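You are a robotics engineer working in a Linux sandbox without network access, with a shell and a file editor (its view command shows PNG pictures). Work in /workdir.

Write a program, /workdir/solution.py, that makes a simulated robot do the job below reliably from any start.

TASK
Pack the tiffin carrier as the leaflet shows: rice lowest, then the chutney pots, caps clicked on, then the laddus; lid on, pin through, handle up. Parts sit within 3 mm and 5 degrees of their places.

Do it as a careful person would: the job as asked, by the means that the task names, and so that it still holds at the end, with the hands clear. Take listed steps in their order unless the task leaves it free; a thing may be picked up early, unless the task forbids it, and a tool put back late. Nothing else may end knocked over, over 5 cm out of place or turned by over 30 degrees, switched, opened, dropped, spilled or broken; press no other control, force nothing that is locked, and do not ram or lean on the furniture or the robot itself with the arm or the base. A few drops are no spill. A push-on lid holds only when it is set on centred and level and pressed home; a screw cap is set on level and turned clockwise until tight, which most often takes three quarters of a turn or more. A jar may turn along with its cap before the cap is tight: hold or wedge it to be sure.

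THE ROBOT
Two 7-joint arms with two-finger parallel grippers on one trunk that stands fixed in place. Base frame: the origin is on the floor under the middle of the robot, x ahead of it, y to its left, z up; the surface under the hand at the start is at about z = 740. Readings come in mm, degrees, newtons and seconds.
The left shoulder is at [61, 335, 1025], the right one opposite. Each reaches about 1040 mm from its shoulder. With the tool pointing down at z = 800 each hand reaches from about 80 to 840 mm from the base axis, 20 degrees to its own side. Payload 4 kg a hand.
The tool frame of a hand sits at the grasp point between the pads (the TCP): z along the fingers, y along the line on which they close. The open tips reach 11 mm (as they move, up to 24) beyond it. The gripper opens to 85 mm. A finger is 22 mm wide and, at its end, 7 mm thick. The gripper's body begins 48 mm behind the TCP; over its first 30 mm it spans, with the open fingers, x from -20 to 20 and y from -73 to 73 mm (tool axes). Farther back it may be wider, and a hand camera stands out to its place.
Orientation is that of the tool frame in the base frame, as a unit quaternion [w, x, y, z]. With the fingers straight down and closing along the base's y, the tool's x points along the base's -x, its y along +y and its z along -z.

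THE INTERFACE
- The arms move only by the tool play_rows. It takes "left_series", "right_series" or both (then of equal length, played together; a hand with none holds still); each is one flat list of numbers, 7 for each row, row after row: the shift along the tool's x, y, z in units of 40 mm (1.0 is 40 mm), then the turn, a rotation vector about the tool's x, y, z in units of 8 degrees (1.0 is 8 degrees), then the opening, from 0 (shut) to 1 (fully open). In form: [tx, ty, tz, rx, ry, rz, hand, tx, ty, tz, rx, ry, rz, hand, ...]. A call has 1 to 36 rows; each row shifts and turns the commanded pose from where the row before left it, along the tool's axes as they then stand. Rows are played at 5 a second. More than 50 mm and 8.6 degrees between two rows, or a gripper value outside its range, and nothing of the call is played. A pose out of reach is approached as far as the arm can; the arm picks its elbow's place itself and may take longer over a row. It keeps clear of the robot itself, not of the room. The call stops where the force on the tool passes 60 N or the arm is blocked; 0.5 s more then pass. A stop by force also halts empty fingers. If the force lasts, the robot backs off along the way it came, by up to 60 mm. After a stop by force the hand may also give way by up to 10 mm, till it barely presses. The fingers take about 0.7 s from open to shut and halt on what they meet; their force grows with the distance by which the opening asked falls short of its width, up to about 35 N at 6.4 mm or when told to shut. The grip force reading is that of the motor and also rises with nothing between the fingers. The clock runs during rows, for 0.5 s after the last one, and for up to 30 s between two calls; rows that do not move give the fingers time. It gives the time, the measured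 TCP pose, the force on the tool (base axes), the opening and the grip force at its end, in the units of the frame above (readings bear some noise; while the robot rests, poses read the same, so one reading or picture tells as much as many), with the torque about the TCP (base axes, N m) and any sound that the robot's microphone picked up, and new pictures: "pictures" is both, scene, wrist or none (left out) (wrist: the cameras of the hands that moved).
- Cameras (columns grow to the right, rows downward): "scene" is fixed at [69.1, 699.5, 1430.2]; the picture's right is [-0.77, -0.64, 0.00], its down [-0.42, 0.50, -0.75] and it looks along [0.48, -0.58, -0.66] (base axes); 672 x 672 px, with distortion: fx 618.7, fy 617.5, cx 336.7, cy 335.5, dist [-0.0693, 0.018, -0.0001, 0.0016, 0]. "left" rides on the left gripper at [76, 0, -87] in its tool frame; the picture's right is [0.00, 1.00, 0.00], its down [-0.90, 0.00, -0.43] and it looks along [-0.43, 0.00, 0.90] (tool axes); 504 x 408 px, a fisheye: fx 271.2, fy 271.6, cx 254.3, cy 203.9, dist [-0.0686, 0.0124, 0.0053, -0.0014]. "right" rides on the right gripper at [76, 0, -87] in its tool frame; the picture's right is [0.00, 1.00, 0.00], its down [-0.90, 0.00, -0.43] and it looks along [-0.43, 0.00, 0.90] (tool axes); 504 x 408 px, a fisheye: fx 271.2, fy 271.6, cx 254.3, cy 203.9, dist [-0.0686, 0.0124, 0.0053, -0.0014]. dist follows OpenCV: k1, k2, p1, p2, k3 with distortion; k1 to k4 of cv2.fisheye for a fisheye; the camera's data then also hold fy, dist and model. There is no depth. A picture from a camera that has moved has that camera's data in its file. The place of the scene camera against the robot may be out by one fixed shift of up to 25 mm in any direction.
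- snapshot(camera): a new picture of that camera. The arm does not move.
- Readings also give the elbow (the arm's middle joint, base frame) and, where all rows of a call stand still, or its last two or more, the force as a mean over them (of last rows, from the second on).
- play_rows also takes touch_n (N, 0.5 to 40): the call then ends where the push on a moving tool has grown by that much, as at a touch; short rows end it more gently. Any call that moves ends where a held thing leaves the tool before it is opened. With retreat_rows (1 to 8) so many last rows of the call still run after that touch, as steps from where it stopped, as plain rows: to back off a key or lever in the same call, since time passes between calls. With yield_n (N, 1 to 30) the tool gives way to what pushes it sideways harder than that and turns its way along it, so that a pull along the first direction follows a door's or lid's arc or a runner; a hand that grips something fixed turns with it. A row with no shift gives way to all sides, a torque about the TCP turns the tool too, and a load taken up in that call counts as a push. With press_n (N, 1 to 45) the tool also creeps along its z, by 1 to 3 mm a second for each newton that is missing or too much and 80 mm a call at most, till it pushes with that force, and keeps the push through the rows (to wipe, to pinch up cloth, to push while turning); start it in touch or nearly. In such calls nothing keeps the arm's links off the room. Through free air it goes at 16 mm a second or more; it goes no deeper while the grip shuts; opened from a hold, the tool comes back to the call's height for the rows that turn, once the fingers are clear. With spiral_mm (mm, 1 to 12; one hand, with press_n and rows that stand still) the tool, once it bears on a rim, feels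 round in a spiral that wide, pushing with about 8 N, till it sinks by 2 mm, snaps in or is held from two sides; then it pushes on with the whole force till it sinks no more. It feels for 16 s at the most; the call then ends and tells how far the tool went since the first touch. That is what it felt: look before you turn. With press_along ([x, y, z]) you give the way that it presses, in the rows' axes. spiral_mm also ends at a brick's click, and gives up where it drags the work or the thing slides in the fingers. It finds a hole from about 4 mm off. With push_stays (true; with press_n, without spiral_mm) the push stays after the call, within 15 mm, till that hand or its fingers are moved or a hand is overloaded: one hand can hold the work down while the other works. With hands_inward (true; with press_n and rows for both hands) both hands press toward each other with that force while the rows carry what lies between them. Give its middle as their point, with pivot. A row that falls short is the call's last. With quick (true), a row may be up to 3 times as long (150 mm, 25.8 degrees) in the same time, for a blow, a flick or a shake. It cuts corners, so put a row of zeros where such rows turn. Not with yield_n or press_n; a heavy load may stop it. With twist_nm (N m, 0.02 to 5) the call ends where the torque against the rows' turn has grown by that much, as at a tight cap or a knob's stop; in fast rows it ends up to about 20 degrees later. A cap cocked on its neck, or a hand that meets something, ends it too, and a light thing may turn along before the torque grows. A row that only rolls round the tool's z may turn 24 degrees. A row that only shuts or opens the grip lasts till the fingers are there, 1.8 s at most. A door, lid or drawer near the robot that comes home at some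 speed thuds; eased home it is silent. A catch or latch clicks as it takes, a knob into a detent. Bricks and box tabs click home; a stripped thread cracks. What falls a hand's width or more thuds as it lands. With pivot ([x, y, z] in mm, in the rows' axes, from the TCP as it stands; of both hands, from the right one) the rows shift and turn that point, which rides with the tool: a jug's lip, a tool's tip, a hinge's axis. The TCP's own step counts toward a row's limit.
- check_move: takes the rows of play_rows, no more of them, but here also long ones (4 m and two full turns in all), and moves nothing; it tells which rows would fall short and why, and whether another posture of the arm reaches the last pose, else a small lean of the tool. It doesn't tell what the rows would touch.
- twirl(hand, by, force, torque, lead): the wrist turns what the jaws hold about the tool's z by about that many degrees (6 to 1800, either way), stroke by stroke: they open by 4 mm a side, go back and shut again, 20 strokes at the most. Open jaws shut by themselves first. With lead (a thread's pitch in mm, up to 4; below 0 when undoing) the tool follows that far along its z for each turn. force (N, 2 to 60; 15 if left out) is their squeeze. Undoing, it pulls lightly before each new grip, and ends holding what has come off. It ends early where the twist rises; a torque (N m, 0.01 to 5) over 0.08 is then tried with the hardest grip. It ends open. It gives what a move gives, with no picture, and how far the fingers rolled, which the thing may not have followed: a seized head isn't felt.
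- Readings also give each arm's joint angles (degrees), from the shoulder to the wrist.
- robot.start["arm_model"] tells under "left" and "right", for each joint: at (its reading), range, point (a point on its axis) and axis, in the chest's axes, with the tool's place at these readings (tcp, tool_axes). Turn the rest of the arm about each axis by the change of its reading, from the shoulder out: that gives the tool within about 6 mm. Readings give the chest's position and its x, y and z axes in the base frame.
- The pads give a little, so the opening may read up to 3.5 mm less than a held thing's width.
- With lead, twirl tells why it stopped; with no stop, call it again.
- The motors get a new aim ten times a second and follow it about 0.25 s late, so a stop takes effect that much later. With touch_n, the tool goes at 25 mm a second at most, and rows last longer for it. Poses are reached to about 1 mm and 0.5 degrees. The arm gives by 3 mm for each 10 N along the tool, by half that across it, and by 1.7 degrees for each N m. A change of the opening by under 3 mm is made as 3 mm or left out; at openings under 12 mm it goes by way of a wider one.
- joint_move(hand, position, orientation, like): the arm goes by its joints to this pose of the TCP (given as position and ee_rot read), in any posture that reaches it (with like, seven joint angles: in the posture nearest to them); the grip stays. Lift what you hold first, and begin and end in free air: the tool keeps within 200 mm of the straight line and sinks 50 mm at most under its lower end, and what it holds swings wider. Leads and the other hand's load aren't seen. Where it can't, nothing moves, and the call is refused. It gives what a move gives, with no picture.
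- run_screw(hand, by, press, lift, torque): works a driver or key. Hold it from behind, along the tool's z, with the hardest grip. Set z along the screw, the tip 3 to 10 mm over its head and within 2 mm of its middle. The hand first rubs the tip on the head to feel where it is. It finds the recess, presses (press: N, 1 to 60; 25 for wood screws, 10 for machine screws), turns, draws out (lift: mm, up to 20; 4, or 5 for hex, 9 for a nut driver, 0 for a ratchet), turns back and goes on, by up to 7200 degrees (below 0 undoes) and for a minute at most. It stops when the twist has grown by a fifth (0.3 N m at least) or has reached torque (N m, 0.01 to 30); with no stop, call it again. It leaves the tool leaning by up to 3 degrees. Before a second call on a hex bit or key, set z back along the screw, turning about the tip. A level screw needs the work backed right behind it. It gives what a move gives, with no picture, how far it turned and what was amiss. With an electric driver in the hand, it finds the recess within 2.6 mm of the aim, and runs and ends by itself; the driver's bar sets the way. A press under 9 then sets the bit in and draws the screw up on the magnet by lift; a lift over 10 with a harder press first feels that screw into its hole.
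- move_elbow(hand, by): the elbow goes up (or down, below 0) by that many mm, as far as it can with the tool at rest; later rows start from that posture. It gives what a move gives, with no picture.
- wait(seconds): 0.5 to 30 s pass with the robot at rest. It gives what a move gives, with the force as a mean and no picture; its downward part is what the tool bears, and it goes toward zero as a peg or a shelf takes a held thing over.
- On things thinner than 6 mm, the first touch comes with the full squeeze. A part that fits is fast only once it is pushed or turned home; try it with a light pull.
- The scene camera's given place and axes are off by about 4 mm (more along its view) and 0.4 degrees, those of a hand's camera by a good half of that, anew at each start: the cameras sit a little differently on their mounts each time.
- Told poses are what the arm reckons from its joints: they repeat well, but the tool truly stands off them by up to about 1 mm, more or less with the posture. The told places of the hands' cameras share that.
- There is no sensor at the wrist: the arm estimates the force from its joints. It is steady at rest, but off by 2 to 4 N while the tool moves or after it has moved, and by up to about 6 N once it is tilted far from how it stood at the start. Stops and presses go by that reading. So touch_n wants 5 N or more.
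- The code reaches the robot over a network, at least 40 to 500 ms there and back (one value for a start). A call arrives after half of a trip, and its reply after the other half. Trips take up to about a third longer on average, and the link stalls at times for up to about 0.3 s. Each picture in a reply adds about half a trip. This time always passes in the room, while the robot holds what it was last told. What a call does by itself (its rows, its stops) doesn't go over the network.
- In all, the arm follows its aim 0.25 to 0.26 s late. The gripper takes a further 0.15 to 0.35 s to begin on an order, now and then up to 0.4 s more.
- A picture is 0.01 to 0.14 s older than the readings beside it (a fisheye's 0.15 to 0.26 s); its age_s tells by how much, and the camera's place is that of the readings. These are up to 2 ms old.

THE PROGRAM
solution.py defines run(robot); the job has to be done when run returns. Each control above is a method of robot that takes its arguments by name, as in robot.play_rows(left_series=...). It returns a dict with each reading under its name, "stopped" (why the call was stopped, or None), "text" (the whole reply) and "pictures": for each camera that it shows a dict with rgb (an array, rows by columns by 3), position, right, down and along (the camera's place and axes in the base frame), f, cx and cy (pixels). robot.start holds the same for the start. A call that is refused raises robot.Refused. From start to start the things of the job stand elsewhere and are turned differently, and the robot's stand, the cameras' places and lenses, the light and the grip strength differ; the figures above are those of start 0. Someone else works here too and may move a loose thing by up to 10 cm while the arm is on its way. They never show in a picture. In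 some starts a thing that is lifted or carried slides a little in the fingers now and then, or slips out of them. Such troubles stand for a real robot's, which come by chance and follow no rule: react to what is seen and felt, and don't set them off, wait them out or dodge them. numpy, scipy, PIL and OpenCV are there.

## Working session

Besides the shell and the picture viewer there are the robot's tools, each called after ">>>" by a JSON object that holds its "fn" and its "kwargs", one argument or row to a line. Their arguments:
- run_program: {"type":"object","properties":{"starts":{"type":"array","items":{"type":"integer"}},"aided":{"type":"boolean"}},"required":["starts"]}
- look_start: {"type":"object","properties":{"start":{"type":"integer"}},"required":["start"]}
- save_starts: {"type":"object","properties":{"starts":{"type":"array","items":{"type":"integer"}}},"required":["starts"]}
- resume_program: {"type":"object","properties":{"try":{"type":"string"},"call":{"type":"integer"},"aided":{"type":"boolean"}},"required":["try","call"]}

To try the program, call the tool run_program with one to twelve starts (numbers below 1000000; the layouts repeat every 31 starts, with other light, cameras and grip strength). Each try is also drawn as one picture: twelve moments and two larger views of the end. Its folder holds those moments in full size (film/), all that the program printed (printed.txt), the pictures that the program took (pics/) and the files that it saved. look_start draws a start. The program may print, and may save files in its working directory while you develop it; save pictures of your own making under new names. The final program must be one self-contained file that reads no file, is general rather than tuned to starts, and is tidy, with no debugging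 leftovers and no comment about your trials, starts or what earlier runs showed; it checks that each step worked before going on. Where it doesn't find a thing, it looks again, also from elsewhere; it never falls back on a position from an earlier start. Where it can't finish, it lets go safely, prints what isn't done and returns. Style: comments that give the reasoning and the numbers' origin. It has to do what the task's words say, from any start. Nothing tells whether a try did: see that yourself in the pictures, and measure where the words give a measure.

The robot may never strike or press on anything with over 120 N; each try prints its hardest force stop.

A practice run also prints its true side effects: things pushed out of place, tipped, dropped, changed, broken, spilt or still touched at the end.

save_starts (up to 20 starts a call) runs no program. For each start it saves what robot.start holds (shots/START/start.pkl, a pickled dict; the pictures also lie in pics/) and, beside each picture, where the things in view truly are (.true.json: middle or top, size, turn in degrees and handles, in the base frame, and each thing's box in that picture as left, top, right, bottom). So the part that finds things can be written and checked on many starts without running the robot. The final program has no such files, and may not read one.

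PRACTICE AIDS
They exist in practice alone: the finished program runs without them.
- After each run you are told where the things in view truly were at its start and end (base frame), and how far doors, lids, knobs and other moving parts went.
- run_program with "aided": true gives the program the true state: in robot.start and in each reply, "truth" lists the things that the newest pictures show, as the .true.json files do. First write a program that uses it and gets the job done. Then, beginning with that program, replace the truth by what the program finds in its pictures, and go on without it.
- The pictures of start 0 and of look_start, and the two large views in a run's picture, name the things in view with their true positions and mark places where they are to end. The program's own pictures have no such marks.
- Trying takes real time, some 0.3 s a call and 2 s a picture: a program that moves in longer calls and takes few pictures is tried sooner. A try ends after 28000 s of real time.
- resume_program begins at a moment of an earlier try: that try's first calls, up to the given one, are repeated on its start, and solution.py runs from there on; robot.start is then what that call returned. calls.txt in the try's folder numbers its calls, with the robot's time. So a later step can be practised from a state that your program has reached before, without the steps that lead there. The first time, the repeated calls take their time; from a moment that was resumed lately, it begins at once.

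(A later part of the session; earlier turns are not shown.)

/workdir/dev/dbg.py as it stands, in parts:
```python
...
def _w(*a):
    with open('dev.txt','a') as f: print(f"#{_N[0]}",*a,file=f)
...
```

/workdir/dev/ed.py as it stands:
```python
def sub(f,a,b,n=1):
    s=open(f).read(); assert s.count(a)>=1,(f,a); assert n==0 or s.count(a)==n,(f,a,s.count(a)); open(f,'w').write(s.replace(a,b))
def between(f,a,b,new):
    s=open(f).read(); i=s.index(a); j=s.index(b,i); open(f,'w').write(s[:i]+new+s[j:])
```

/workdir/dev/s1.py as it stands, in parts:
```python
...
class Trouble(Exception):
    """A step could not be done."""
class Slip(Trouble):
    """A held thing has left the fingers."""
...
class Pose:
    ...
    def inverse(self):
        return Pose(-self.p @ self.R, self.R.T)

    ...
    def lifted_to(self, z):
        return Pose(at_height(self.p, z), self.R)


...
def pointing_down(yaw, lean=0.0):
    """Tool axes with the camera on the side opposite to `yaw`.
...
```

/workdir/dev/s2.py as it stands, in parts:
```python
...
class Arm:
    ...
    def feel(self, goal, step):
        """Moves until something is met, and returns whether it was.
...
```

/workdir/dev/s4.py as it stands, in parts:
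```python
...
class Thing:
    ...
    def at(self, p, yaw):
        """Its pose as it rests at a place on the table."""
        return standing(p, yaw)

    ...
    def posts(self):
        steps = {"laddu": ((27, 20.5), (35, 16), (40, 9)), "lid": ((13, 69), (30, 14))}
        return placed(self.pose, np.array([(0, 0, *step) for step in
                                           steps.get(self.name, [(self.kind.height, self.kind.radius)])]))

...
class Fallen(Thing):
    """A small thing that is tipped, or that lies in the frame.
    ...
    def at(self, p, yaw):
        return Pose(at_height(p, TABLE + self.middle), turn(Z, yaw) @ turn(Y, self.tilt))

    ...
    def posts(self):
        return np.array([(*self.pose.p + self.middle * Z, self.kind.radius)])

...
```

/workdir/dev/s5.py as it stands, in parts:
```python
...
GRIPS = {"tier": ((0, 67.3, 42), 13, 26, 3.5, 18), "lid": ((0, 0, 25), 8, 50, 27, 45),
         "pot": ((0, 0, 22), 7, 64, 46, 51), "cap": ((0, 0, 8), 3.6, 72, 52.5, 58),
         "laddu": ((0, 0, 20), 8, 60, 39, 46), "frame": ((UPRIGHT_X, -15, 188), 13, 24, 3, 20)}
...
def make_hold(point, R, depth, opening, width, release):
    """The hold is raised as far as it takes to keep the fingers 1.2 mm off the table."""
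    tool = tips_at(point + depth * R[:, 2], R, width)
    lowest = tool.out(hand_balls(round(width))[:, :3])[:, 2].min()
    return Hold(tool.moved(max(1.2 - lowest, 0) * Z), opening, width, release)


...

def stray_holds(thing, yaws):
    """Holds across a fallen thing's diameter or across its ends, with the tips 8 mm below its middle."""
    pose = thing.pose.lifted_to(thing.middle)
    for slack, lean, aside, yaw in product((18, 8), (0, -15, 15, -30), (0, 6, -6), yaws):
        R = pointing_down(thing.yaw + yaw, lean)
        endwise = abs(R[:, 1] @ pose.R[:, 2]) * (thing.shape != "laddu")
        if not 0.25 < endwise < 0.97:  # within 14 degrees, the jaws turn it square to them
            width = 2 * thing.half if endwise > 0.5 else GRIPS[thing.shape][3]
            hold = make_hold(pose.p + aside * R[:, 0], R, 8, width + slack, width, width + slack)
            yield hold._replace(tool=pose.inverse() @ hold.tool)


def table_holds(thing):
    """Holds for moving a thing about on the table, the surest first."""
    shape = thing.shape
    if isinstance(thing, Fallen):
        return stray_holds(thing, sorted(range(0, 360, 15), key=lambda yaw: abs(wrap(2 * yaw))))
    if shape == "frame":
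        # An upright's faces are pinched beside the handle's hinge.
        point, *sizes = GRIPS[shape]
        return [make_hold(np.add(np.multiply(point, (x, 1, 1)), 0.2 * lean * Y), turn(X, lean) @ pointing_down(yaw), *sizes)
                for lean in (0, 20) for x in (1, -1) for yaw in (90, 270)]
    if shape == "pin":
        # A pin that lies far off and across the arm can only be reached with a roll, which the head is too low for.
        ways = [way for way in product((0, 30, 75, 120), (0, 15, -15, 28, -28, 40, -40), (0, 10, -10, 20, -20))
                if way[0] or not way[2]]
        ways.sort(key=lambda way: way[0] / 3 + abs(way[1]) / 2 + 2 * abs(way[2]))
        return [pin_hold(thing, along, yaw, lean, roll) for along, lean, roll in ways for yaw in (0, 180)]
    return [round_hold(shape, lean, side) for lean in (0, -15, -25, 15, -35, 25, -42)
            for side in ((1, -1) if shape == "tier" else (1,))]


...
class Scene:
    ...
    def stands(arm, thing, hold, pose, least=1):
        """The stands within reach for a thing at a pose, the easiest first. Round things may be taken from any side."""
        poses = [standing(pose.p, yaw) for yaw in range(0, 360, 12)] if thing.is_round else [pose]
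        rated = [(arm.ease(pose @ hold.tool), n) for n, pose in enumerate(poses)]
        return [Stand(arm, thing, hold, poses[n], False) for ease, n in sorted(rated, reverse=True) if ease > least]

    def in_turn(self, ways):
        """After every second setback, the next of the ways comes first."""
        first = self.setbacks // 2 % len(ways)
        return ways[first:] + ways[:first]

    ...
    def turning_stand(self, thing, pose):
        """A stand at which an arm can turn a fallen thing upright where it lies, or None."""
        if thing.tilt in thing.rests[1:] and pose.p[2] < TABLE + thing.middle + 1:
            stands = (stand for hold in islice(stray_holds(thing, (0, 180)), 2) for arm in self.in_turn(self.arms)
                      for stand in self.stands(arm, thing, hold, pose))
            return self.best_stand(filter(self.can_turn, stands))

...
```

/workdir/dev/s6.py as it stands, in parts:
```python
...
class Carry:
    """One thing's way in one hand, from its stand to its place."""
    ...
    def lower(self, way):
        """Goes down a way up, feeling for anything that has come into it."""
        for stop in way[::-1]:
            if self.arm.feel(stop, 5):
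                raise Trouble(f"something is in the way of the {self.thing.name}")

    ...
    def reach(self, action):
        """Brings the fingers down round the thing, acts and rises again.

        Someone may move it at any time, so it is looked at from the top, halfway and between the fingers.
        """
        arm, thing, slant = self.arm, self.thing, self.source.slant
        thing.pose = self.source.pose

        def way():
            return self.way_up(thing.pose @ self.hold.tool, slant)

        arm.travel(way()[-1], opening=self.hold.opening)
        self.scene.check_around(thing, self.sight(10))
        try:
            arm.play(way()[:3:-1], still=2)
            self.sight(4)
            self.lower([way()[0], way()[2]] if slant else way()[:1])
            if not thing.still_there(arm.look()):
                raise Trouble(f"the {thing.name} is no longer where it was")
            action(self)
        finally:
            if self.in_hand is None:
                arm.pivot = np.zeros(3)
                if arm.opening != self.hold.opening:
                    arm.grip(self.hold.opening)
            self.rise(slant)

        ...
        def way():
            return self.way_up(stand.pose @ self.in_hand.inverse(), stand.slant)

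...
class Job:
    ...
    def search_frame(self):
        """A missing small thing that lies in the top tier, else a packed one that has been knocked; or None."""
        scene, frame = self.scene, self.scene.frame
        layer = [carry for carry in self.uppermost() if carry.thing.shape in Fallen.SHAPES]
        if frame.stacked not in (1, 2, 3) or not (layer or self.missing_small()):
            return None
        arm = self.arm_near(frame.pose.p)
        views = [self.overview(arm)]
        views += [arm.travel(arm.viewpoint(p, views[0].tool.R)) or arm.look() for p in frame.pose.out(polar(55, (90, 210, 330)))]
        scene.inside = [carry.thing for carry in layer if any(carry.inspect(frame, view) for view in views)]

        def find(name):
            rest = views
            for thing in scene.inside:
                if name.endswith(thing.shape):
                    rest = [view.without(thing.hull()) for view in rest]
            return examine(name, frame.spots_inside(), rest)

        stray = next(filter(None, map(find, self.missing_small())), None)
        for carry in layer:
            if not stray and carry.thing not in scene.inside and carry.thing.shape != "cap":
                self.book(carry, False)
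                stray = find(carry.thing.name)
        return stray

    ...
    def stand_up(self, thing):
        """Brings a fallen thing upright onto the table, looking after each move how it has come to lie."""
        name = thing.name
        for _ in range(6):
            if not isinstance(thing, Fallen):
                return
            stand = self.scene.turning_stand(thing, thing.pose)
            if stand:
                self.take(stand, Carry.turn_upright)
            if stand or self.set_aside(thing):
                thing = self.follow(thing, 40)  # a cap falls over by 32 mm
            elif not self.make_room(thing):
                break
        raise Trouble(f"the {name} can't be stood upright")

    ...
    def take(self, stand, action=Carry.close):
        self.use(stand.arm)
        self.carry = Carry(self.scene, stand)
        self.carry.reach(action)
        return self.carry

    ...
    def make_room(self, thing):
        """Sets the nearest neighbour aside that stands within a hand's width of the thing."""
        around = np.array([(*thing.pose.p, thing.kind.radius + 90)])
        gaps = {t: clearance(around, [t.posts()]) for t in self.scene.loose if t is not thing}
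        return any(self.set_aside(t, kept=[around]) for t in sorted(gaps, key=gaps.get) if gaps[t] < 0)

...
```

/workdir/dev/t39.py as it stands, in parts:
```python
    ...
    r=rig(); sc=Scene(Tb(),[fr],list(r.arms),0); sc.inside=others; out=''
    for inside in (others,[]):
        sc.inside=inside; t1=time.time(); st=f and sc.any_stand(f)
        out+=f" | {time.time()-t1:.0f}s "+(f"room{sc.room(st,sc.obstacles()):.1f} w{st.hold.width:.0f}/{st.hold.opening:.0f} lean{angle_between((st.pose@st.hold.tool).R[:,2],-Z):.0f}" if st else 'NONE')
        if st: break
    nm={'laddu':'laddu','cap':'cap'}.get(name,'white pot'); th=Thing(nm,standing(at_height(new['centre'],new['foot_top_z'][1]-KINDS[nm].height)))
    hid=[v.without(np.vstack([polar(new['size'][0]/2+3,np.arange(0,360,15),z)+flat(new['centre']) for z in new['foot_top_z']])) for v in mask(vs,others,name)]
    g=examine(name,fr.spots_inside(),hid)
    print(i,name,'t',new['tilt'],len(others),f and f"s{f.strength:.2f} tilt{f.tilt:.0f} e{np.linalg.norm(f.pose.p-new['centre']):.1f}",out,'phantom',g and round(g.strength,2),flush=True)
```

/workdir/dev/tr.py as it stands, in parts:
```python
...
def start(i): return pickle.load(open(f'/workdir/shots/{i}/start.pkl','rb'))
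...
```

View /workdir/v/a.png

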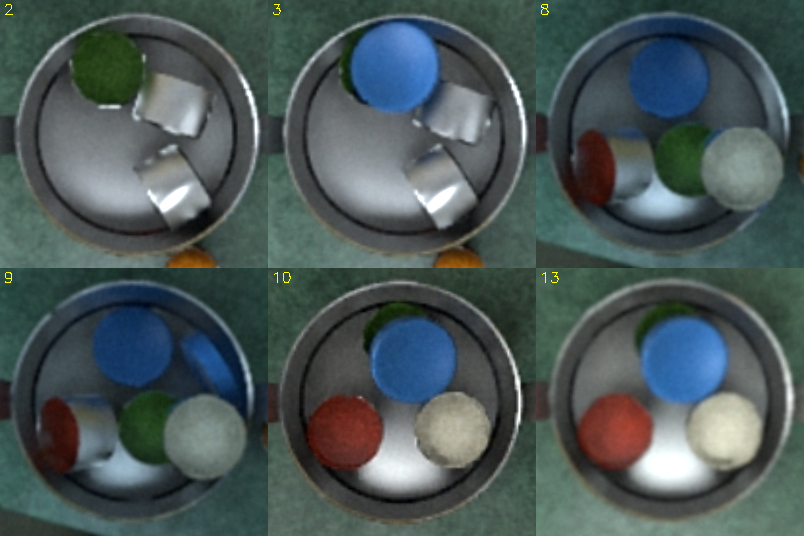

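```bash
cd /workdir/dev; cat > p14.py <<'EOF'
from ed import *
between('s5.py','def stray_holds(thing, yaws):','    if shape == "frame":\n        # An upright','''def stray_hold(thing, yaw, lean=0, aside=0, depth=8, slack=18):
    """A hold across a fallen thing's diameter or its ends, with the tips below its middle; or None."""
    pose, R = thing.pose.lifted_to(thing.middle), pointing_down(thing.yaw + yaw, lean)
    endwise = abs(R[:, 1] @ pose.R[:, 2]) * (thing.shape != "laddu")
    if not 0.25 < endwise < 0.97:  # within 14 degrees, the jaws turn it square to them
        width = 2 * thing.half if endwise > 0.5 else GRIPS[thing.shape][3]
        hold = make_hold(pose.p + aside * R[:, 0], R, depth, width + slack, width, width + slack)
        return hold._replace(tool=pose.inverse() @ hold.tool)


def table_holds(thing):
    """Holds for moving a thing about on the table, the surest first."""
    shape = thing.shape
    if isinstance(thing, Fallen):
        # It may lie anyhow in a tier, where there is little room, so a wide sample of holds is tried.
        sample = np.random.default_rng().uniform((0, -35, -8, 4, 7), (360, 25, 8, 9, 18), (1000, 5))
        return filter(None, (stray_hold(thing, *way) for way in chain(product((0, 180, 90, 270), (0, -15)), sample)))
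''')
sub('s5.py','''            stands = (stand for hold in islice(stray_holds(thing, (0, 180)), 2) for arm in self.in_turn(self.arms)
                      for stand in self.stands(arm, thing, hold, pose))''','''            stands = (stand for yaw in (0, 180) for arm in self.in_turn(self.arms)
                      for stand in self.stands(arm, thing, stray_hold(thing, yaw), pose))''')
sub('s5.py','''in the top tier

    def obstacles(self, *but):
        return self.fixtures + [t.posts() for t in (self.frame, *self.loose, *self.inside) if t not in but]
''','''in the top tier
        self.give = 0     # how far the fingers may shove those, to get at a stray among them

    def obstacles(self, *but):
        inside = [t.posts() - (0, 0, self.give, self.give) for t in self.inside]
        return self.fixtures + inside + [t.posts() for t in (self.frame, *self.loose) if t not in but]
''')
sub('s6.py','''            elif not self.make_room(thing):
                break
        raise Trouble(f"the {name} can't be stood''','''            elif not thing.on_table:
                self.scene.give += 4
            elif not self.make_room(thing):
                break
        raise Trouble(f"the {name} can't be stood''')
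sub('s6.py','''            self.lower([way()[0], way()[2]] if slant else way()[:1])
''','''            if isinstance(thing, Fallen):  # among other things, the fingers close where they come to a stop
                self.lower(way()[2:3])
                arm.feel(way()[0], 3)
            else:
                self.lower([way()[0], way()[2]] if slant else way()[:1])
''')
sub('t39.py','''    for inside in (others,[]):
        sc.inside=inside; t1''','''    for sc.give in (0,4,8,12):
        t1''')
between('t39.py',"    nm={'laddu':'laddu','cap':'cap'}.get","    print(i,name",'')
sub('t39.py',"'phantom',g and round(g.strength,2),","")
EOF
python3 p14.py; python3 t39.py 0 > /tmp/a0 2>&1 & python3 t39.py 1 > /tmp/a1 2>&1; wait; cat /tmp/a0 /tmp/a1 | sort -n | cut -c1-150
```

```text
0 green pot t 0 0 s0.49 tilt9 e1.3  | 6s room2.4 w46/55 lean25
1 red pot t 88 1 s0.31 tilt89 e2.3  | 3s room7.9 w30/37 lean28
2 white pot t 88 2 s0.30 tilt99 e6.0  | 4s NONE | 4s NONE | 4s NONE | 2s room1.6 w46/63 lean20
3 cap t 13 3 s0.53 tilt170 e2.8  | 6s room0.8 w52/62 lean10
4 cap t 4 4 s0.59 tilt177 e4.2  | 7s room0.5 w52/69 lean27
5 green pot t 0 0 s0.56 tilt3 e1.5  | 10s room6.0 w46/59 lean6
6 red pot t 48 1 s0.44 tilt48 e1.1  | 2s room3.2 w46/60 lean12
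7 white pot t 6 2 s0.48 tilt12 e2.1  | 10s room4.3 w46/53 lean4
8 cap t 0 3 s0.60 tilt174 e1.2  | 15s NONE | 15s NONE | 8s room0.6 w52/61 lean19
9 cap t 91 4 s0.29 tilt84 e6.1  | 5s NONE | 4s NONE | 4s NONE | 5s NONE
10 cap t 24 3 s0.63 tilt169 e1.5  | 8s room0.9 w52/68 lean25
11 cap t 0 4 s0.53 tilt173 e2.8  | 7s room6.3 w52/66 lean5
12 cap t 101 5 s0.35 tilt65 e33.0  | 0s room9.4 w52/70 lean7
13 cap t 23 3 s0.63 tilt168 e1.7  | 8s room0.6 w52/69 lean31
14 cap t 0 4 s0.55 tilt173 e1.5  | 7s room6.6 w52/61 lean6
15 cap t 0 5 s0.52 tilt160 e10.7  | 3s room0.8 w52/69 lean29
16 laddu t 0 0 s0.50 tilt0 e4.3  | 6s room1.2 w39/54 lean16
17 laddu t 0 1 s0.55 tilt0 e3.9  | 2s room9.2 w39/50 lean21
```

```bash
cd /workdir/dev; cat > e20.py <<'EOF'


_prep=Job.prepare; _S=[0]
class _Stop(Exception): pass
def _prepare(job):
    sc=job.scene; _S[0]+=1
    var=int(abs(job.rig.robot.start['right_position'][0])*10)%3
    plan=[[('cap',180),('laddu',135),('red pot',180)],[('cap',180),('laddu',71),('white pot',90)]]
    if _S[0]>2: raise _Stop()
    for name,tilt in plan[_S[0]-1]:
        for th in [t for t in sc.loose if t.name==name and type(t) is Thing]:
            i=sc.loose.index(th); st=None
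            for yaw in range(0,360,20):
                f=Fallen(name,th.pose.p,yaw,tilt); f.pose=f.at(th.pose.p,yaw); sc.loose[i]=f
                st=sc.turning_stand(f,f.pose)
                if st: break
            if st:
                _w('FLIP',name,tilt); job.take(st,Carry.turn_upright); break
            sc.loose[i]=th
        else: _w('NOFLIP',name)
    raise Slip('flipped')
Job.prepare=_prepare
_run2=run
def run(robot):
    try: _run2(robot)
    except _Stop: print('stop')
EOF
bash mk2.sh s1.py s2.py s3.py s4.py s5.py s6.py dbg.py e20.py; python3 lint.py
```

```text
undefined set()
unused {'_'}
self attrs set()
lines 2234 long [846, 1440, 1640, 1966]
```

>>> {"fn": "run_program", "kwargs": {
  "starts": [11,12,14,16],
  "aided": true
}}

```text
start 11: the program ran to its end; ended at 817 s after 288 calls; force stops 0; side effects: none; picture: runs/034_start11/film.png
truly, at the start (base frame, mm): tiffin frame middle [586.0, 74.0, 843.0], turned 121.0 degrees; rice tier middle [457.0, 286.0, 767.0], turned -91.0 degrees; tiffin tier middle [628.0, 297.0, 767.0], turned -91.0 degrees; tiffin tier middle [705.0, 488.0, 767.0], turned -72.0 degrees; chutney pot middle [533.0, -271.0, 755.0], turned 173.0 degrees; chutney pot middle [420.0, 28.0, 755.0], turned -75.0 degrees; chutney pot middle [478.0, -186.0, 755.0], turned 61.0 degrees; laddu middle [770.0, 178.0, 759.0], turned -27.0 degrees; laddu middle [652.0, -277.0, 759.0], turned 73.0 degrees; laddu middle [586.0, -108.0, 759.0], turned -43.0 degrees; laddu middle [572.0, -424.0, 759.0], turned -50.0 degrees; tiffin lid middle [505.0, 495.0, 755.0], turned -99.0 degrees; locking pin middle [735.0, -15.0, 746.0], turned -87.0 degrees; blue pot cap middle [489.0, -91.0, 745.0], turned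 -81.0 degrees; blue pot cap middle [447.0, -292.0, 745.0], turned 173.0 degrees; blue pot cap middle [488.0, -414.0, 745.0], turned 65.0 degrees
truly, at the end (base frame, mm): tiffin frame middle [586.0, 74.0, 843.0], turned 121.0 degrees; rice tier middle [457.0, 286.0, 767.0], turned -91.0 degrees; tiffin tier middle [628.0, 297.0, 767.0], turned -91.0 degrees; tiffin tier middle [705.0, 488.0, 767.0], turned -72.0 degrees; chutney pot middle [533.0, -271.0, 755.0], turned 173.0 degrees; chutney pot middle [420.0, 28.0, 755.0], turned -75.0 degrees; chutney pot middle [520.0, -187.0, 755.0], turned 77.0 degrees; laddu middle [770.0, 178.0, 759.0], turned -27.0 degrees; laddu middle [612.0, -223.0, 759.0], turned 70.0 degrees; laddu middle [586.0, -108.0, 759.0], turned -43.0 degrees; laddu middle [573.0, -424.0, 759.0], turned -50.0 degrees; tiffin lid middle [505.0, 495.0, 755.0], turned -99.0 degrees; locking pin middle [735.0, -15.0, 746.0], turned -87.0 degrees; blue pot cap middle [489.0, -91.0, 745.0], turned -81.0 degrees; blue pot cap middle [447.0, -292.0, 745.0], turned 173.0 degrees; blue pot cap middle [488.0, -414.0, 745.0], turned 65.0 degrees
the fingers missed the laddu
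flipped
 real 588s
stop

start 12: the program ran to its end; ended at 2757 s after 992 calls; force stops 0; side effects: none; picture: runs/034_start12/film.png
truly, at the start (base frame, mm): tiffin frame middle [637.0, 45.0, 843.0], turned -102.0 degrees; rice tier middle [527.0, 245.0, 767.0], turned -89.0 degrees; tiffin tier middle [689.0, 247.0, 767.0], turned -86.0 degrees; tiffin tier middle [695.0, 427.0, 767.0], turned -89.0 degrees; chutney pot middle [490.0, -101.0, 755.0], turned 116.0 degrees; chutney pot middle [585.0, -124.0, 755.0], turned 82.0 degrees; chutney pot middle [833.0, -103.0, 755.0], turned 99.0 degrees; laddu middle [488.0, -23.0, 759.0], turned 166.0 degrees; laddu middle [651.0, -350.0, 759.0], turned 168.0 degrees; laddu middle [721.0, -86.0, 759.0], turned -101.0 degrees; laddu middle [741.0, -362.0, 759.0], turned 88.0 degrees; tiffin lid middle [504.0, 436.0, 755.0], turned 46.0 degrees; locking pin middle [637.0, -272.0, 746.0], turned -17.0 degrees; blue pot cap middle [487.0, -182.0, 745.0], turned 163.0 degrees; blue pot cap middle [484.0, -288.0, 745.0], turned 41.0 degrees; blue pot cap middle [494.0, -399.0, 745.0], turned -71.0 degrees
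truly, at the end (base frame, mm): tiffin frame middle [637.0, 45.0, 843.0], turned -102.0 degrees; rice tier middle [527.0, 245.0, 767.0], turned -89.0 degrees; tiffin tier middle [689.0, 247.0, 767.0], turned -86.0 degrees; tiffin tier middle [695.0, 427.0, 767.0], turned -89.0 degrees; chutney pot middle [490.0, -101.0, 755.0], turned 116.0 degrees; chutney pot middle [612.0, -185.0, 755.0], turned 133.0 degrees; chutney pot middle [833.0, -103.0, 755.0], turned 99.0 degrees; laddu middle [487.0, -20.0, 759.0], turned -177.0 degrees; laddu middle [578.0, -330.0, 759.0], turned -19.0 degrees; laddu middle [721.0, -86.0, 759.0], turned -101.0 degrees; laddu middle [741.0, -362.0, 759.0], turned 88.0 degrees; tiffin lid middle [504.0, 436.0, 755.0], turned 46.0 degrees; locking pin middle [637.0, -272.0, 746.0], turned -17.0 degrees; blue pot cap middle [487.0, -182.0, 745.0], turned 163.0 degrees; blue pot cap middle [484.0, -288.0, 745.0], turned 41.0 degrees; blue pot cap middle [590.0, -471.0, 745.0], turned -71.0 degrees
the fingers missed the red pot
the right arm was stopped in row 5 (right hand): the held thing left the tool
the right arm was stopped in row 10 (right hand): the held thing left the tool
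flipped
the cap can't be stood upright
 real 2061s
stop

start 14: the program ran to its end; ended at 3997 s after 1382 calls; force stops 0; side effects: none; picture: runs/034_start14/film.png
truly, at the start (base frame, mm): tiffin frame middle [605.0, 113.0, 843.0], turned -95.0 degrees; rice tier middle [537.0, 300.0, 767.0], turned -96.0 degrees; tiffin tier middle [717.0, 287.0, 767.0], turned -87.0 degrees; tiffin tier middle [714.0, 478.0, 767.0], turned -97.0 degrees; chutney pot middle [742.0, 30.0, 755.0], turned 118.0 degrees; chutney pot middle [782.0, -285.0, 755.0], turned -126.0 degrees; chutney pot middle [589.0, -252.0, 755.0], turned 51.0 degrees; laddu middle [536.0, -8.0, 759.0], turned 88.0 degrees; laddu middle [889.0, -102.0, 759.0], turned 13.0 degrees; laddu middle [586.0, -81.0, 759.0], turned -51.0 degrees; laddu middle [701.0, -280.0, 759.0], turned 161.0 degrees; tiffin lid middle [500.0, 562.0, 755.0], turned 50.0 degrees; locking pin middle [507.0, -190.0, 746.0], turned -92.0 degrees; blue pot cap middle [458.0, -68.0, 745.0], turned -60.0 degrees; blue pot cap middle [595.0, -350.0, 745.0], turned 28.0 degrees; blue pot cap middle [458.0, -249.0, 745.0], turned -158.0 degrees
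truly, at the end (base frame, mm): tiffin frame middle [605.0, 113.0, 843.0], turned -95.0 degrees; rice tier middle [537.0, 300.0, 767.0], turned -96.0 degrees; tiffin tier middle [717.0, 287.0, 767.0], turned -87.0 degrees; tiffin tier middle [714.0, 478.0, 767.0], turned -97.0 degrees; chutney pot middle [742.0, 30.0, 755.0], turned 118.0 degrees; chutney pot middle [782.0, -285.0, 755.0], turned -126.0 degrees; chutney pot middle [618.0, -230.0, 763.0], turned 13.0 degrees; laddu middle [536.0, -8.0, 759.0], turned 88.0 degrees; laddu middle [889.0, -102.0, 759.0], turned 13.0 degrees; laddu middle [579.0, -84.0, 759.0], turned -51.0 degrees; laddu middle [547.0, -481.0, 759.0], turned 120.0 degrees; tiffin lid middle [500.0, 562.0, 755.0], turned 50.0 degrees; locking pin middle [507.0, -190.0, 746.0], turned -92.0 degrees; blue pot cap middle [632.0, -435.0, 745.0], turned -133.0 degrees; blue pot cap middle [571.0, -361.0, 745.0], turned -70.0 degrees; blue pot cap middle [458.0, -249.0, 745.0], turned -158.0 degrees
flipped
the cap can't be stood upright
the right arm was stopped in row 8 (right hand): the held thing left the tool
the right arm was stopped in row 7 (right hand): the held thing left the tool
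flipped
something is in the way of the cap
something is in the way of the cap
the right arm was stopped in row 6 (right hand): the held thing left the tool
something is in the way of the cap
something is in the way of the cap
something is in the way of the cap
something is in the way of the cap
something is in the way of the cap
something is in the way of the cap
something is in the way of the cap
something is in the way of the cap
something is in the way of the cap
something is in the way of the cap
something is in the way of the cap
something is in the way of the cap
something is in the way of the cap
something is in the way of the cap
something is in the way of the cap
something is in the way of the cap
Not done: rice tier, tier, green pot, red pot, white pot, cap, cap, cap, tier, laddu, laddu, laddu, laddu, lid, pin, handle
 real 2978s

start 16: the program ran to its end; ended at 1455 s after 463 calls; force stops 0; side effects: tiffin pot on the floor; picture: runs/034_start16/film.png
truly, at the start (base frame, mm): tiffin frame middle [519.0, 59.0, 843.0], turned -70.0 degrees; rice tier middle [454.0, 268.0, 767.0], turned -137.0 degrees; tiffin tier middle [645.0, 270.0, 767.0], turned -84.0 degrees; tiffin tier middle [667.0, 453.0, 767.0], turned -100.0 degrees; chutney pot middle [702.0, -223.0, 755.0], turned -49.0 degrees; chutney pot middle [657.0, 76.0, 755.0], turned -163.0 degrees; chutney pot middle [478.0, -111.0, 755.0], turned 34.0 degrees; laddu middle [500.0, -201.0, 759.0], turned -53.0 degrees; laddu middle [564.0, -374.0, 759.0], turned 15.0 degrees; laddu middle [590.0, -97.0, 759.0], turned -96.0 degrees; laddu middle [658.0, -308.0, 759.0], turned 83.0 degrees; tiffin lid middle [428.0, 546.0, 755.0], turned -168.0 degrees; locking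 pin middle [780.0, 13.0, 746.0], turned 55.0 degrees; blue pot cap middle [600.0, -224.0, 745.0], turned 110.0 degrees; blue pot cap middle [469.0, -286.0, 745.0], turned 34.0 degrees; blue pot cap middle [461.0, -404.0, 745.0], turned -3.0 degrees
truly, at the end (base frame, mm): tiffin frame middle [519.0, 59.0, 843.0], turned -70.0 degrees; rice tier middle [454.0, 268.0, 767.0], turned -137.0 degrees; tiffin tier middle [645.0, 270.0, 767.0], turned -84.0 degrees; tiffin tier middle [667.0, 453.0, 767.0], turned -100.0 degrees; chutney pot middle [702.0, -223.0, 755.0], turned -49.0 degrees; chutney pot middle [657.0, 76.0, 755.0], turned -163.0 degrees; chutney pot middle [382.0, -990.0, 15.0], turned -138.0 degrees; laddu middle [500.0, -201.0, 759.0], turned -53.0 degrees; laddu middle [583.0, -357.0, 759.0], turned 22.0 degrees; laddu middle [590.0, -97.0, 759.0], turned -96.0 degrees; laddu middle [668.0, -309.0, 759.0], turned 85.0 degrees; tiffin lid middle [428.0, 546.0, 755.0], turned -168.0 degrees; locking pin middle [780.0, 13.0, 746.0], turned 55.0 degrees; blue pot cap middle [600.0, -224.0, 745.0], turned 110.0 degrees; blue pot cap middle [469.0, -286.0, 745.0], turned 34.0 degrees; blue pot cap middle [461.0, -404.0, 745.0], turned -3.0 degrees
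not found: lid
flipped
flipped
the right arm was stopped in row 8 (right hand): the held thing left the tool
not found: white pot
 real 977s
stop
```

```bash
cd /workdir/runs; for s in 11 16; do echo == $s; grep -v "  fit\|  look \|set_down\|^#[0-9]* survey\|put_down" 034_start$s/dev.txt | cut -c1-170; done
```

```text
== 11
#54   survey moved [] missing [] odd 0
#54 NOFLIP cap
#54 FLIP laddu 135
#54 TURN laddu 135 right [ 651.5 -276.4] lean0  t=166 real=136
#65 TROUBLE ['take', '_t', 'reach', 'turn_upright'] h30 the fingers missed the laddu
#99   survey moved [('laddu', array([ 612., -223.]))] missing [] odd 0
#106   examine laddu [ 612.2 -222.6] 3 Thing s0.58 tilt=0 z0 e[0.2 0.6 0. ]
#106 NOFLIP cap
#106 FLIP laddu 71
#106 TURN laddu 71 right [ 571.2 -423.2] lean0  t=291 real=218
#120 FLIP white pot 90
#120 TURN white pot 90 right [ 478.4 -186.2] lean0  t=330 real=245
#137 TROUBLE ['run', 'run', 'run', 'run'] h280 flipped
#171   survey moved [('laddu', array([ 569., -425.]))] missing ['white pot'] odd 5
#179   examine laddu [ 568.6 -424.5] 3 Fallen s0.39 tilt=71 z19 e[2.3 2.  0.3] tilt71
#179 TURN laddu 71 right [ 573.3 -422. ] lean0  t=479 real=348
#201   examine laddu [ 573.3 -422. ] 3 Thing s0.58 tilt=0 z0 e[-0.7  1.2  0. ]
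#209   examine white pot [ 492. -184.] 3 Fallen s0.28 tilt=90 z22 e[-1.4  1.4 -0.5] tilt88
#212   examine white pot [636. -16.] 1 Fallen s0.20 tilt=87 z33 e[208.7 -25.   17.9]
#215   examine white pot [ 987. -496.] 1 None
#227   examine white pot [537. 644.] 3 None
#237   examine white pot [468. 698.] 3 None
#239 take white pot 90 right [ 491.6 -185.6] lean0  t=682 real=477
#248   close w45.6 f17.2 off[ 0.2  0.  -0.3]
#249 leave white pot t=702
#266   examine white pot [ 525. -184.] 3 Fallen s0.30 tilt=90 z22 e[-0.8  0.9 -0.5] tilt88
#266 TURN white pot 90 right [ 519.2 -187.1] lean0  t=750 real=535
#288   examine white pot [ 519.2 -187.1] 3 Thing s0.43 tilt=0 z0 e[-0.5  0.2  0. ]
== 16
#53   survey moved [] missing ['lid'] odd 5
#53 TROUBLE ['run', 'run', 'run', 'run'] None not found: lid
#83   survey moved [('lid', array([429., 547.]))] missing [] odd 0
#83 NOFLIP cap
#83 FLIP laddu 135
#83 TURN laddu 135 right [ 564.3 -373.5] lean0  t=256 real=190
#101 NOFLIP red pot
#101 TROUBLE ['run', 'run', 'run', 'run'] h280 flipped
#135   survey moved [('laddu', array([ 578., -358.]))] missing [] odd 0
#142   examine laddu [ 578.3 -357.9] 3 Fallen s0.42 tilt=71 z19 e[2.4 0.9 0.3] tilt71
#142 TURN laddu 71 right [ 582.4 -356.1] lean0  t=439 real=312
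#163   examine laddu [ 582.4 -356.1] 3 Thing s0.58 tilt=0 z0 e[0.1 0.2 0. ]
#163 NOFLIP cap
#163 FLIP laddu 71
#163 TURN laddu 71 right [ 658.8 -307.7] lean0  t=506 real=355
#177 FLIP white pot 90
#177 TURN white pot 90 right [ 479.8 -110.7] lean0  t=546 real=383
#192 TROUBLE ['run', 'run', 'run', 'run'] h280 flipped
#224   survey moved [('laddu', array([ 661., -312.]))] missing ['white pot'] odd 5
#232   examine laddu [ 661.5 -311.7] 3 Fallen s0.44 tilt=71 z19 e[2.1 0.6 0.3] tilt71
#232 TURN laddu 71 right [ 664.1 -308.4] lean0  t=707 real=493
#254   examine laddu [ 664.1 -308.4] 3 Thing s0.57 tilt=0 z0 e[ 0.7 -0.9  0. ]
#264   examine white pot [ 480. -112.] 3 Fallen s0.33 tilt=90 z22 e[ 0.7 -0.7 -0.5] tilt88
#266   examine white pot [981. -73.] 1 None
#270   examine white pot [990.  65.] 1 None
#272   examine white pot [1005.  128.] 1 None
#274   examine white pot [945. 161.] 1 None
#276 take white pot 90 right [ 475.7 -104.7] lean0  t=862 real=598
#286   close w45.1 f18.5 off[-0.1  0.   0.4]
#287 leave white pot t=886
#306   examine white pot [ 546. -457.] 3 Fallen s0.30 tilt=90 z22 e[ 0.5 -1.3 -0.5] tilt88
#306 take white pot 90 right [ 552.5 -457.3] lean0  t=945 real=665
#315   close w45.1 f18.3 off[-0.  0.  0.]
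#316 TEXT ['stopped in row 8 (right hand): the held thing left the tool; the commanded pose is now the measured one']
#316 TROUBLE ['take', '_t', 'reach', 'rise'] h177 the right arm was stopped in row 8 (right hand): the held thing left the tool
#317 TEXT ['heard: thud, thud']
#349   survey moved [] missing ['white pot'] odd 5
#351   examine white pot [1005.  221.] 1 None
#363   examine white pot [540. -34.] 3 None
#373   examine white pot [585. 161.] 3 None
#381   examine white pot [420. 125.] 3 None
#390   examine white pot [ 429. -166.] 3 None
#390 TROUBLE ['run', 'run', 'run', 'run'] h110 not found: white pot
#424   survey moved [] missing ['white pot'] odd 5
#426   examine white pot [ 987. -481.] 1 None
#437   examine white pot [456. -64.] 3 None
#449   examine white pot [534. 641.] 3 None
#459   examine white pot [462. 698.] 3 None
#463   examine white pot [491.9 149.2] 2 None
```

```bash
cd /workdir/runs; for s in 12 14; do echo == $s; grep -v "  fit\|  look \|set_down\|^#[0-9]* survey\|put_down\|  close\|TEXT\| leave " 034_start$s/dev.txt | cut -c1-135 | sed 's/ t=[0-9]* real=[0-9]*//; s/\[.take.*\] h/h/' | head -62; done
```

```text
== 12
#54   survey moved [] missing [] odd 0
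#54 FLIP cap 180
#54 TURN cap 180 right [ 494.8 -398. ] lean0 
#70 FLIP laddu 135
#70 TURN laddu 135 right [ 651.2 -348.5] lean0 
#93 FLIP red pot 180
#93 TURN red pot 180 right [ 585.6 -122.9] lean0 
#113 TROUBLE h30 the fingers missed the red pot
#147   survey moved [('laddu', array([ 659., -346.])), ('cap', array([ 488., -426.]))] missing ['red pot'] odd 5
#155   examine laddu [ 659.3 -346.4] 3 Fallen s0.39 tilt=135 z19 e[1.8 2.  1.3] tilt104
#162   examine cap [ 487.8 -425.8] 3 Fallen s0.54 tilt=180 z6 e[1.1 0.  0.5] tilt180
#162 take laddu 135 right [ 663.8 -345. ] lean0 
#189   examine laddu [ 567. -331.] 3 Fallen s0.40 tilt=135 z19 e[-2.5 -0.6  1.3] tilt104
#189 take laddu 135 right [ 566.5 -330.6] lean0 
#201 TROUBLE h113 the right arm was stopped in row 5 (right hand): the held thing left the tool
#236   survey moved [('laddu', array([ 573., -326.])), ('cap', array([ 488., -426.]))] missing ['red pot'] odd 5
#243   examine laddu [ 572.9 -325.9] 3 Fallen s0.41 tilt=135 z19 e[-2.   0.3  1.3] tilt104
#250   examine cap [ 487.6 -426. ] 3 Fallen s0.55 tilt=180 z6 e[1.  0.3 0.5] tilt180
#250 take laddu 135 right [ 570.  -329.7] lean0 
#278   examine laddu [ 567. -331.] 3 Fallen s0.45 tilt=135 z19 e[-0.7 -1.6  1.3] tilt104
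#278 TURN laddu 135 right [ 567.3 -331.6] lean0 
#308   examine laddu [ 567.3 -331.6] 3 Thing s0.59 tilt=0 z0 e[0.3 0.7 0. ]
#308 take cap 180 right [ 488.  -426.7] lean0 
#335   examine cap [ 546. -436.] 3 Fallen s0.55 tilt=180 z6 e[0.7 0.6 0.5] tilt180
#335 take cap 180 right [ 546.7 -435.4] lean0 
#361   examine cap [ 546. -436.] 3 Fallen s0.56 tilt=180 z6 e[ 0.2 -0.   0.5] tilt180
#361 take cap 180 right [ 546.2 -435. ] lean0 
#387   examine cap [ 546. -436.] 3 Fallen s0.55 tilt=180 z6 e[ 1.3 -0.2  0.5] tilt180
#387 take cap 180 right [ 547.3 -436.2] lean0 
#413   examine cap [ 546. -436.] 3 Fallen s0.57 tilt=180 z6 e[1.3 0.  0.5] tilt180
#413 take cap 180 right [ 545.3 -435. ] lean0 
#439   examine cap [ 546. -436.] 3 Fallen s0.56 tilt=180 z6 e[1.3 0.7 0.5] tilt180
#439 take cap 180 right [ 547.3 -435.3] lean0 
#454 TROUBLE ['leave', 'lower', 'feel', 'move'] h85 the right arm was stopped in row 10 (right hand): the held thing left the tool
#488   survey moved [('cap', array([ 552., -436.]))] missing ['red pot'] odd 5
#496   examine cap [ 551.7 -436.2] 3 Fallen s0.57 tilt=180 z6 e[ 0.9 -0.   0.5] tilt180
#496 take cap 180 right [ 551.9 -437. ] lean0 
#522   examine cap [ 567. -436.] 3 Fallen s0.57 tilt=180 z6 e[ 0.8 -0.1  0.5] tilt180
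#522 take cap 180 right [ 567.8 -435.1] lean0 
#548   examine cap [ 567. -436.] 3 Fallen s0.57 tilt=180 z6 e[1.2 0.  0.5] tilt180
#548 take cap 180 right [ 568.2 -436. ] lean0 
#574   examine cap [ 567. -436.] 3 Fallen s0.57 tilt=180 z6 e[ 1.  -0.2  0.5] tilt180
#574 TURN cap 180 right [ 569.  -434.2] lean0 
#599   examine cap [ 569.  -434.2] 3 Thing s0.71 tilt=0 z0 e[0.2 1.3 0.5]
#606   examine red pot [630. -79.] 3 Fallen s0.43 tilt=90 z22 e[-1.3  0.1  0.5] tilt88
#606 take red pot 90 right [630.7 -77.9] lean17 
#632   examine red pot [ 609. -184.] 3 Fallen s0.27 tilt=90 z22 e[ 1.5 -0.6 -0.5] tilt88
#632 TURN red pot 90 right [ 611.5 -184.6] lean0 
#657   examine red pot [ 611.5 -184.6] 3 Thing s0.65 tilt=0 z0 e[0.3 1.5 0. ]
#657 FLIP cap 180
#657 TURN cap 180 right [ 584.2 -468.7] lean0 
#674 FLIP laddu 71
#676 TURN laddu 71 left [487.8 -22.5] lean0 
#692 NOFLIP white pot
#692 TROUBLE ['run', 'run', 'run', 'run'] h280 flipped
#724   survey moved [('laddu', array([482., -20.])), ('cap', array([ 577., -499.]))] missing [] odd 0
#733   examine laddu [481.6 -20.4] 3 Fallen s0.43 tilt=71 z19 e[1.4 2.  0.3] tilt71
#741   examine cap [ 577.3 -499. ] 3 Fallen s0.56 tilt=180 z6 e[1.3 0.4 0.5] tilt180
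#743 TURN laddu 71 left [484.4 -17. ] lean0 
#768   examine laddu [484.4 -17. ] 3 Thing s0.54 tilt=0 z0 e[0.4 0.9 0. ]
#768 take cap 180 right [ 577.3 -499.6] lean0 
#796   examine cap [ 567. -436.] 3 Fallen s0.56 tilt=180 z6 e[ 0.5 -0.1  0.5] tilt180
== 14
#53   survey moved [] missing [] odd 0
#53 FLIP cap 180
#53 TURN cap 180 right [ 593.7 -350.9] lean0 
#69 FLIP laddu 135
#69 TURN laddu 135 right [ 699.9 -280.8] lean0 
#88 NOFLIP red pot
#88 TROUBLE ['run', 'run', 'run', 'run'] h281 flipped
#120   survey moved [('laddu', array([ 697., -271.])), ('cap', array([ 575., -383.]))] missing [] odd 0
#127   examine laddu [ 697.1 -270.9] 3 Fallen s0.42 tilt=135 z19 e[-0.3  2.   1.3] tilt104
#135   examine cap [ 575.4 -382.9] 3 Fallen s0.56 tilt=180 z6 e[ 0.1 -1.4  0.5] tilt180
#135 TURN laddu 135 right [ 699.7 -266. ] lean0 
#162   examine laddu [ 699.7 -266. ] 3 Fallen s0.43 tilt=71 z19 e[-0.6 -1.6  0.3] tilt71
#162 take laddu 71 right [ 700.4 -242.6] lean0 
#187   examine laddu [ 546. -478.] 3 Fallen s0.43 tilt=71 z19 e[-2.8 -1.2  0.3] tilt71
#187 TURN laddu 71 right [ 545.2 -479.2] lean0 
#208   examine laddu [ 545.2 -479.2] 3 Thing s0.61 tilt=0 z0 e[-1.  -0.2  0. ]
#208 take cap 180 right [ 576.1 -383.4] lean0 
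#235   examine cap [ 567. -352.] 3 Fallen s0.57 tilt=180 z6 e[-0.2 -0.9  0.5] tilt180
#235 take cap 180 right [ 567.8 -350.9] lean0 
#261   examine cap [ 567. -352.] 3 Fallen s0.57 tilt=180 z6 e[-0.5 -1.   0.5] tilt180
#261 take cap 180 right [ 567.5 -352. ] lean0 
#287   examine cap [ 567. -352.] 3 Fallen s0.57 tilt=180 z6 e[-0.4 -1.1  0.5] tilt180
#287 take cap 180 right [ 567.6 -352.1] lean0 
#313   examine cap [ 567. -352.] 3 Fallen s0.56 tilt=180 z6 e[-0.1 -0.7  0.5] tilt180
#313 take cap 180 right [ 566.9 -352.7] lean0 
#339   examine cap [ 567. -352.] 3 Fallen s0.57 tilt=180 z6 e[-0.3 -1.   0.5] tilt180
#339 take cap 180 right [ 566.7 -352. ] lean0 
#365   examine cap [ 567. -352.] 3 Fallen s0.56 tilt=180 z6 e[-0.7 -1.5  0.5] tilt180
#365 TROUBLE ['run', 'run', 'run', 'take_stock'] h110 the cap can't be stood upright
#399   survey moved [('cap', array([ 567., -351.]))] missing [] odd 0
#406   examine cap [ 566.6 -351. ] 3 Fallen s0.56 tilt=180 z6 e[-0.6 -1.3  0.5] tilt180
#406 take cap 180 right [ 567.4 -351.3] lean0 
#432   examine cap [ 567. -352.] 3 Fallen s0.57 tilt=180 z6 e[-0.3 -0.6  0.5] tilt180
#432 take cap 180 right [ 566.7 -351.6] lean0 
#446 TROUBLE ['leave', 'lower', 'feel', 'move'] h176 the right arm was stopped in row 8 (right hand): the held thing left the tool
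#480   survey moved [('cap', array([ 568., -350.]))] missing [] odd 0
#487   examine cap [ 568.1 -349.9] 3 Fallen s0.56 tilt=180 z6 e[-0.2 -0.8  0.5] tilt180
#487 take cap 180 right [ 568.8 -349.8] lean0 
#513   examine cap [ 567. -352.] 3 Fallen s0.57 tilt=180 z6 e[-0.4 -1.   0.5] tilt180
#513 take cap 180 right [ 566.6 -352. ] lean0 
#527 TROUBLE ['leave', 'lower', 'feel', 'move'] h178 the right arm was stopped in row 7 (right hand): the held thing left the tool
#561   survey moved [('cap', array([ 570., -361.]))] missing [] odd 0
#568   examine cap [ 570.1 -361.1] 3 Thing s0.68 tilt=0 z0 e[-0.5 -0.3  0.5]
#568 FLIP cap 180
#568 TURN cap 180 right [456.8 -68. ] lean0 
#585 FLIP laddu 71
#585 TURN laddu 71 right [584.2 -81.7] lean0 
#601 FLIP white pot 90
#601 TURN white pot 90 right [ 588.6 -252.4] lean0 
#617 TROUBLE ['run', 'run', 'run', 'run'] h280 flipped
#651   survey moved [('laddu', array([581., -86.])), ('cap', array([ 476., -100.]))] missing ['white pot'] odd 5
#660   examine laddu [580.6 -86.4] 3 Fallen s0.42 tilt=71 z19 e[-0.9 -0.1  0.3] tilt71
#670   examine cap [475.6 -99.6] 3 Fallen s0.55 tilt=180 z6 e[-0.2 -1.4  0.5] tilt180
#670 TURN laddu 71 right [580.1 -84.1] lean0 
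#694   examine laddu [580.1 -84.1] 3 Thing s0.58 tilt=0 z0 e[-0.4 -0.7  0. ]
#694 take cap 180 right [ 475.8 -100.4] lean0 
#711 TROUBLE ['stand_up', 'set_aside', 'h', 'leave'] h63 something is in the way of the cap
#761   survey moved [('cap', array([ 631., -436.]))] missing ['white pot'] odd 5
#769   examine cap [ 630.6 -436. ] 3 Fallen s0.57 tilt=180 z6 e[-1.  -0.5  0.5] tilt180
#769 take cap 180 right [ 631.  -436.5] lean0 
#779 TROUBLE h115 the right arm was stopped in row 6 (right hand): the held thing left the tool
#812   survey moved [('cap', array([ 631., -435.]))] missing ['white pot'] odd 5
```

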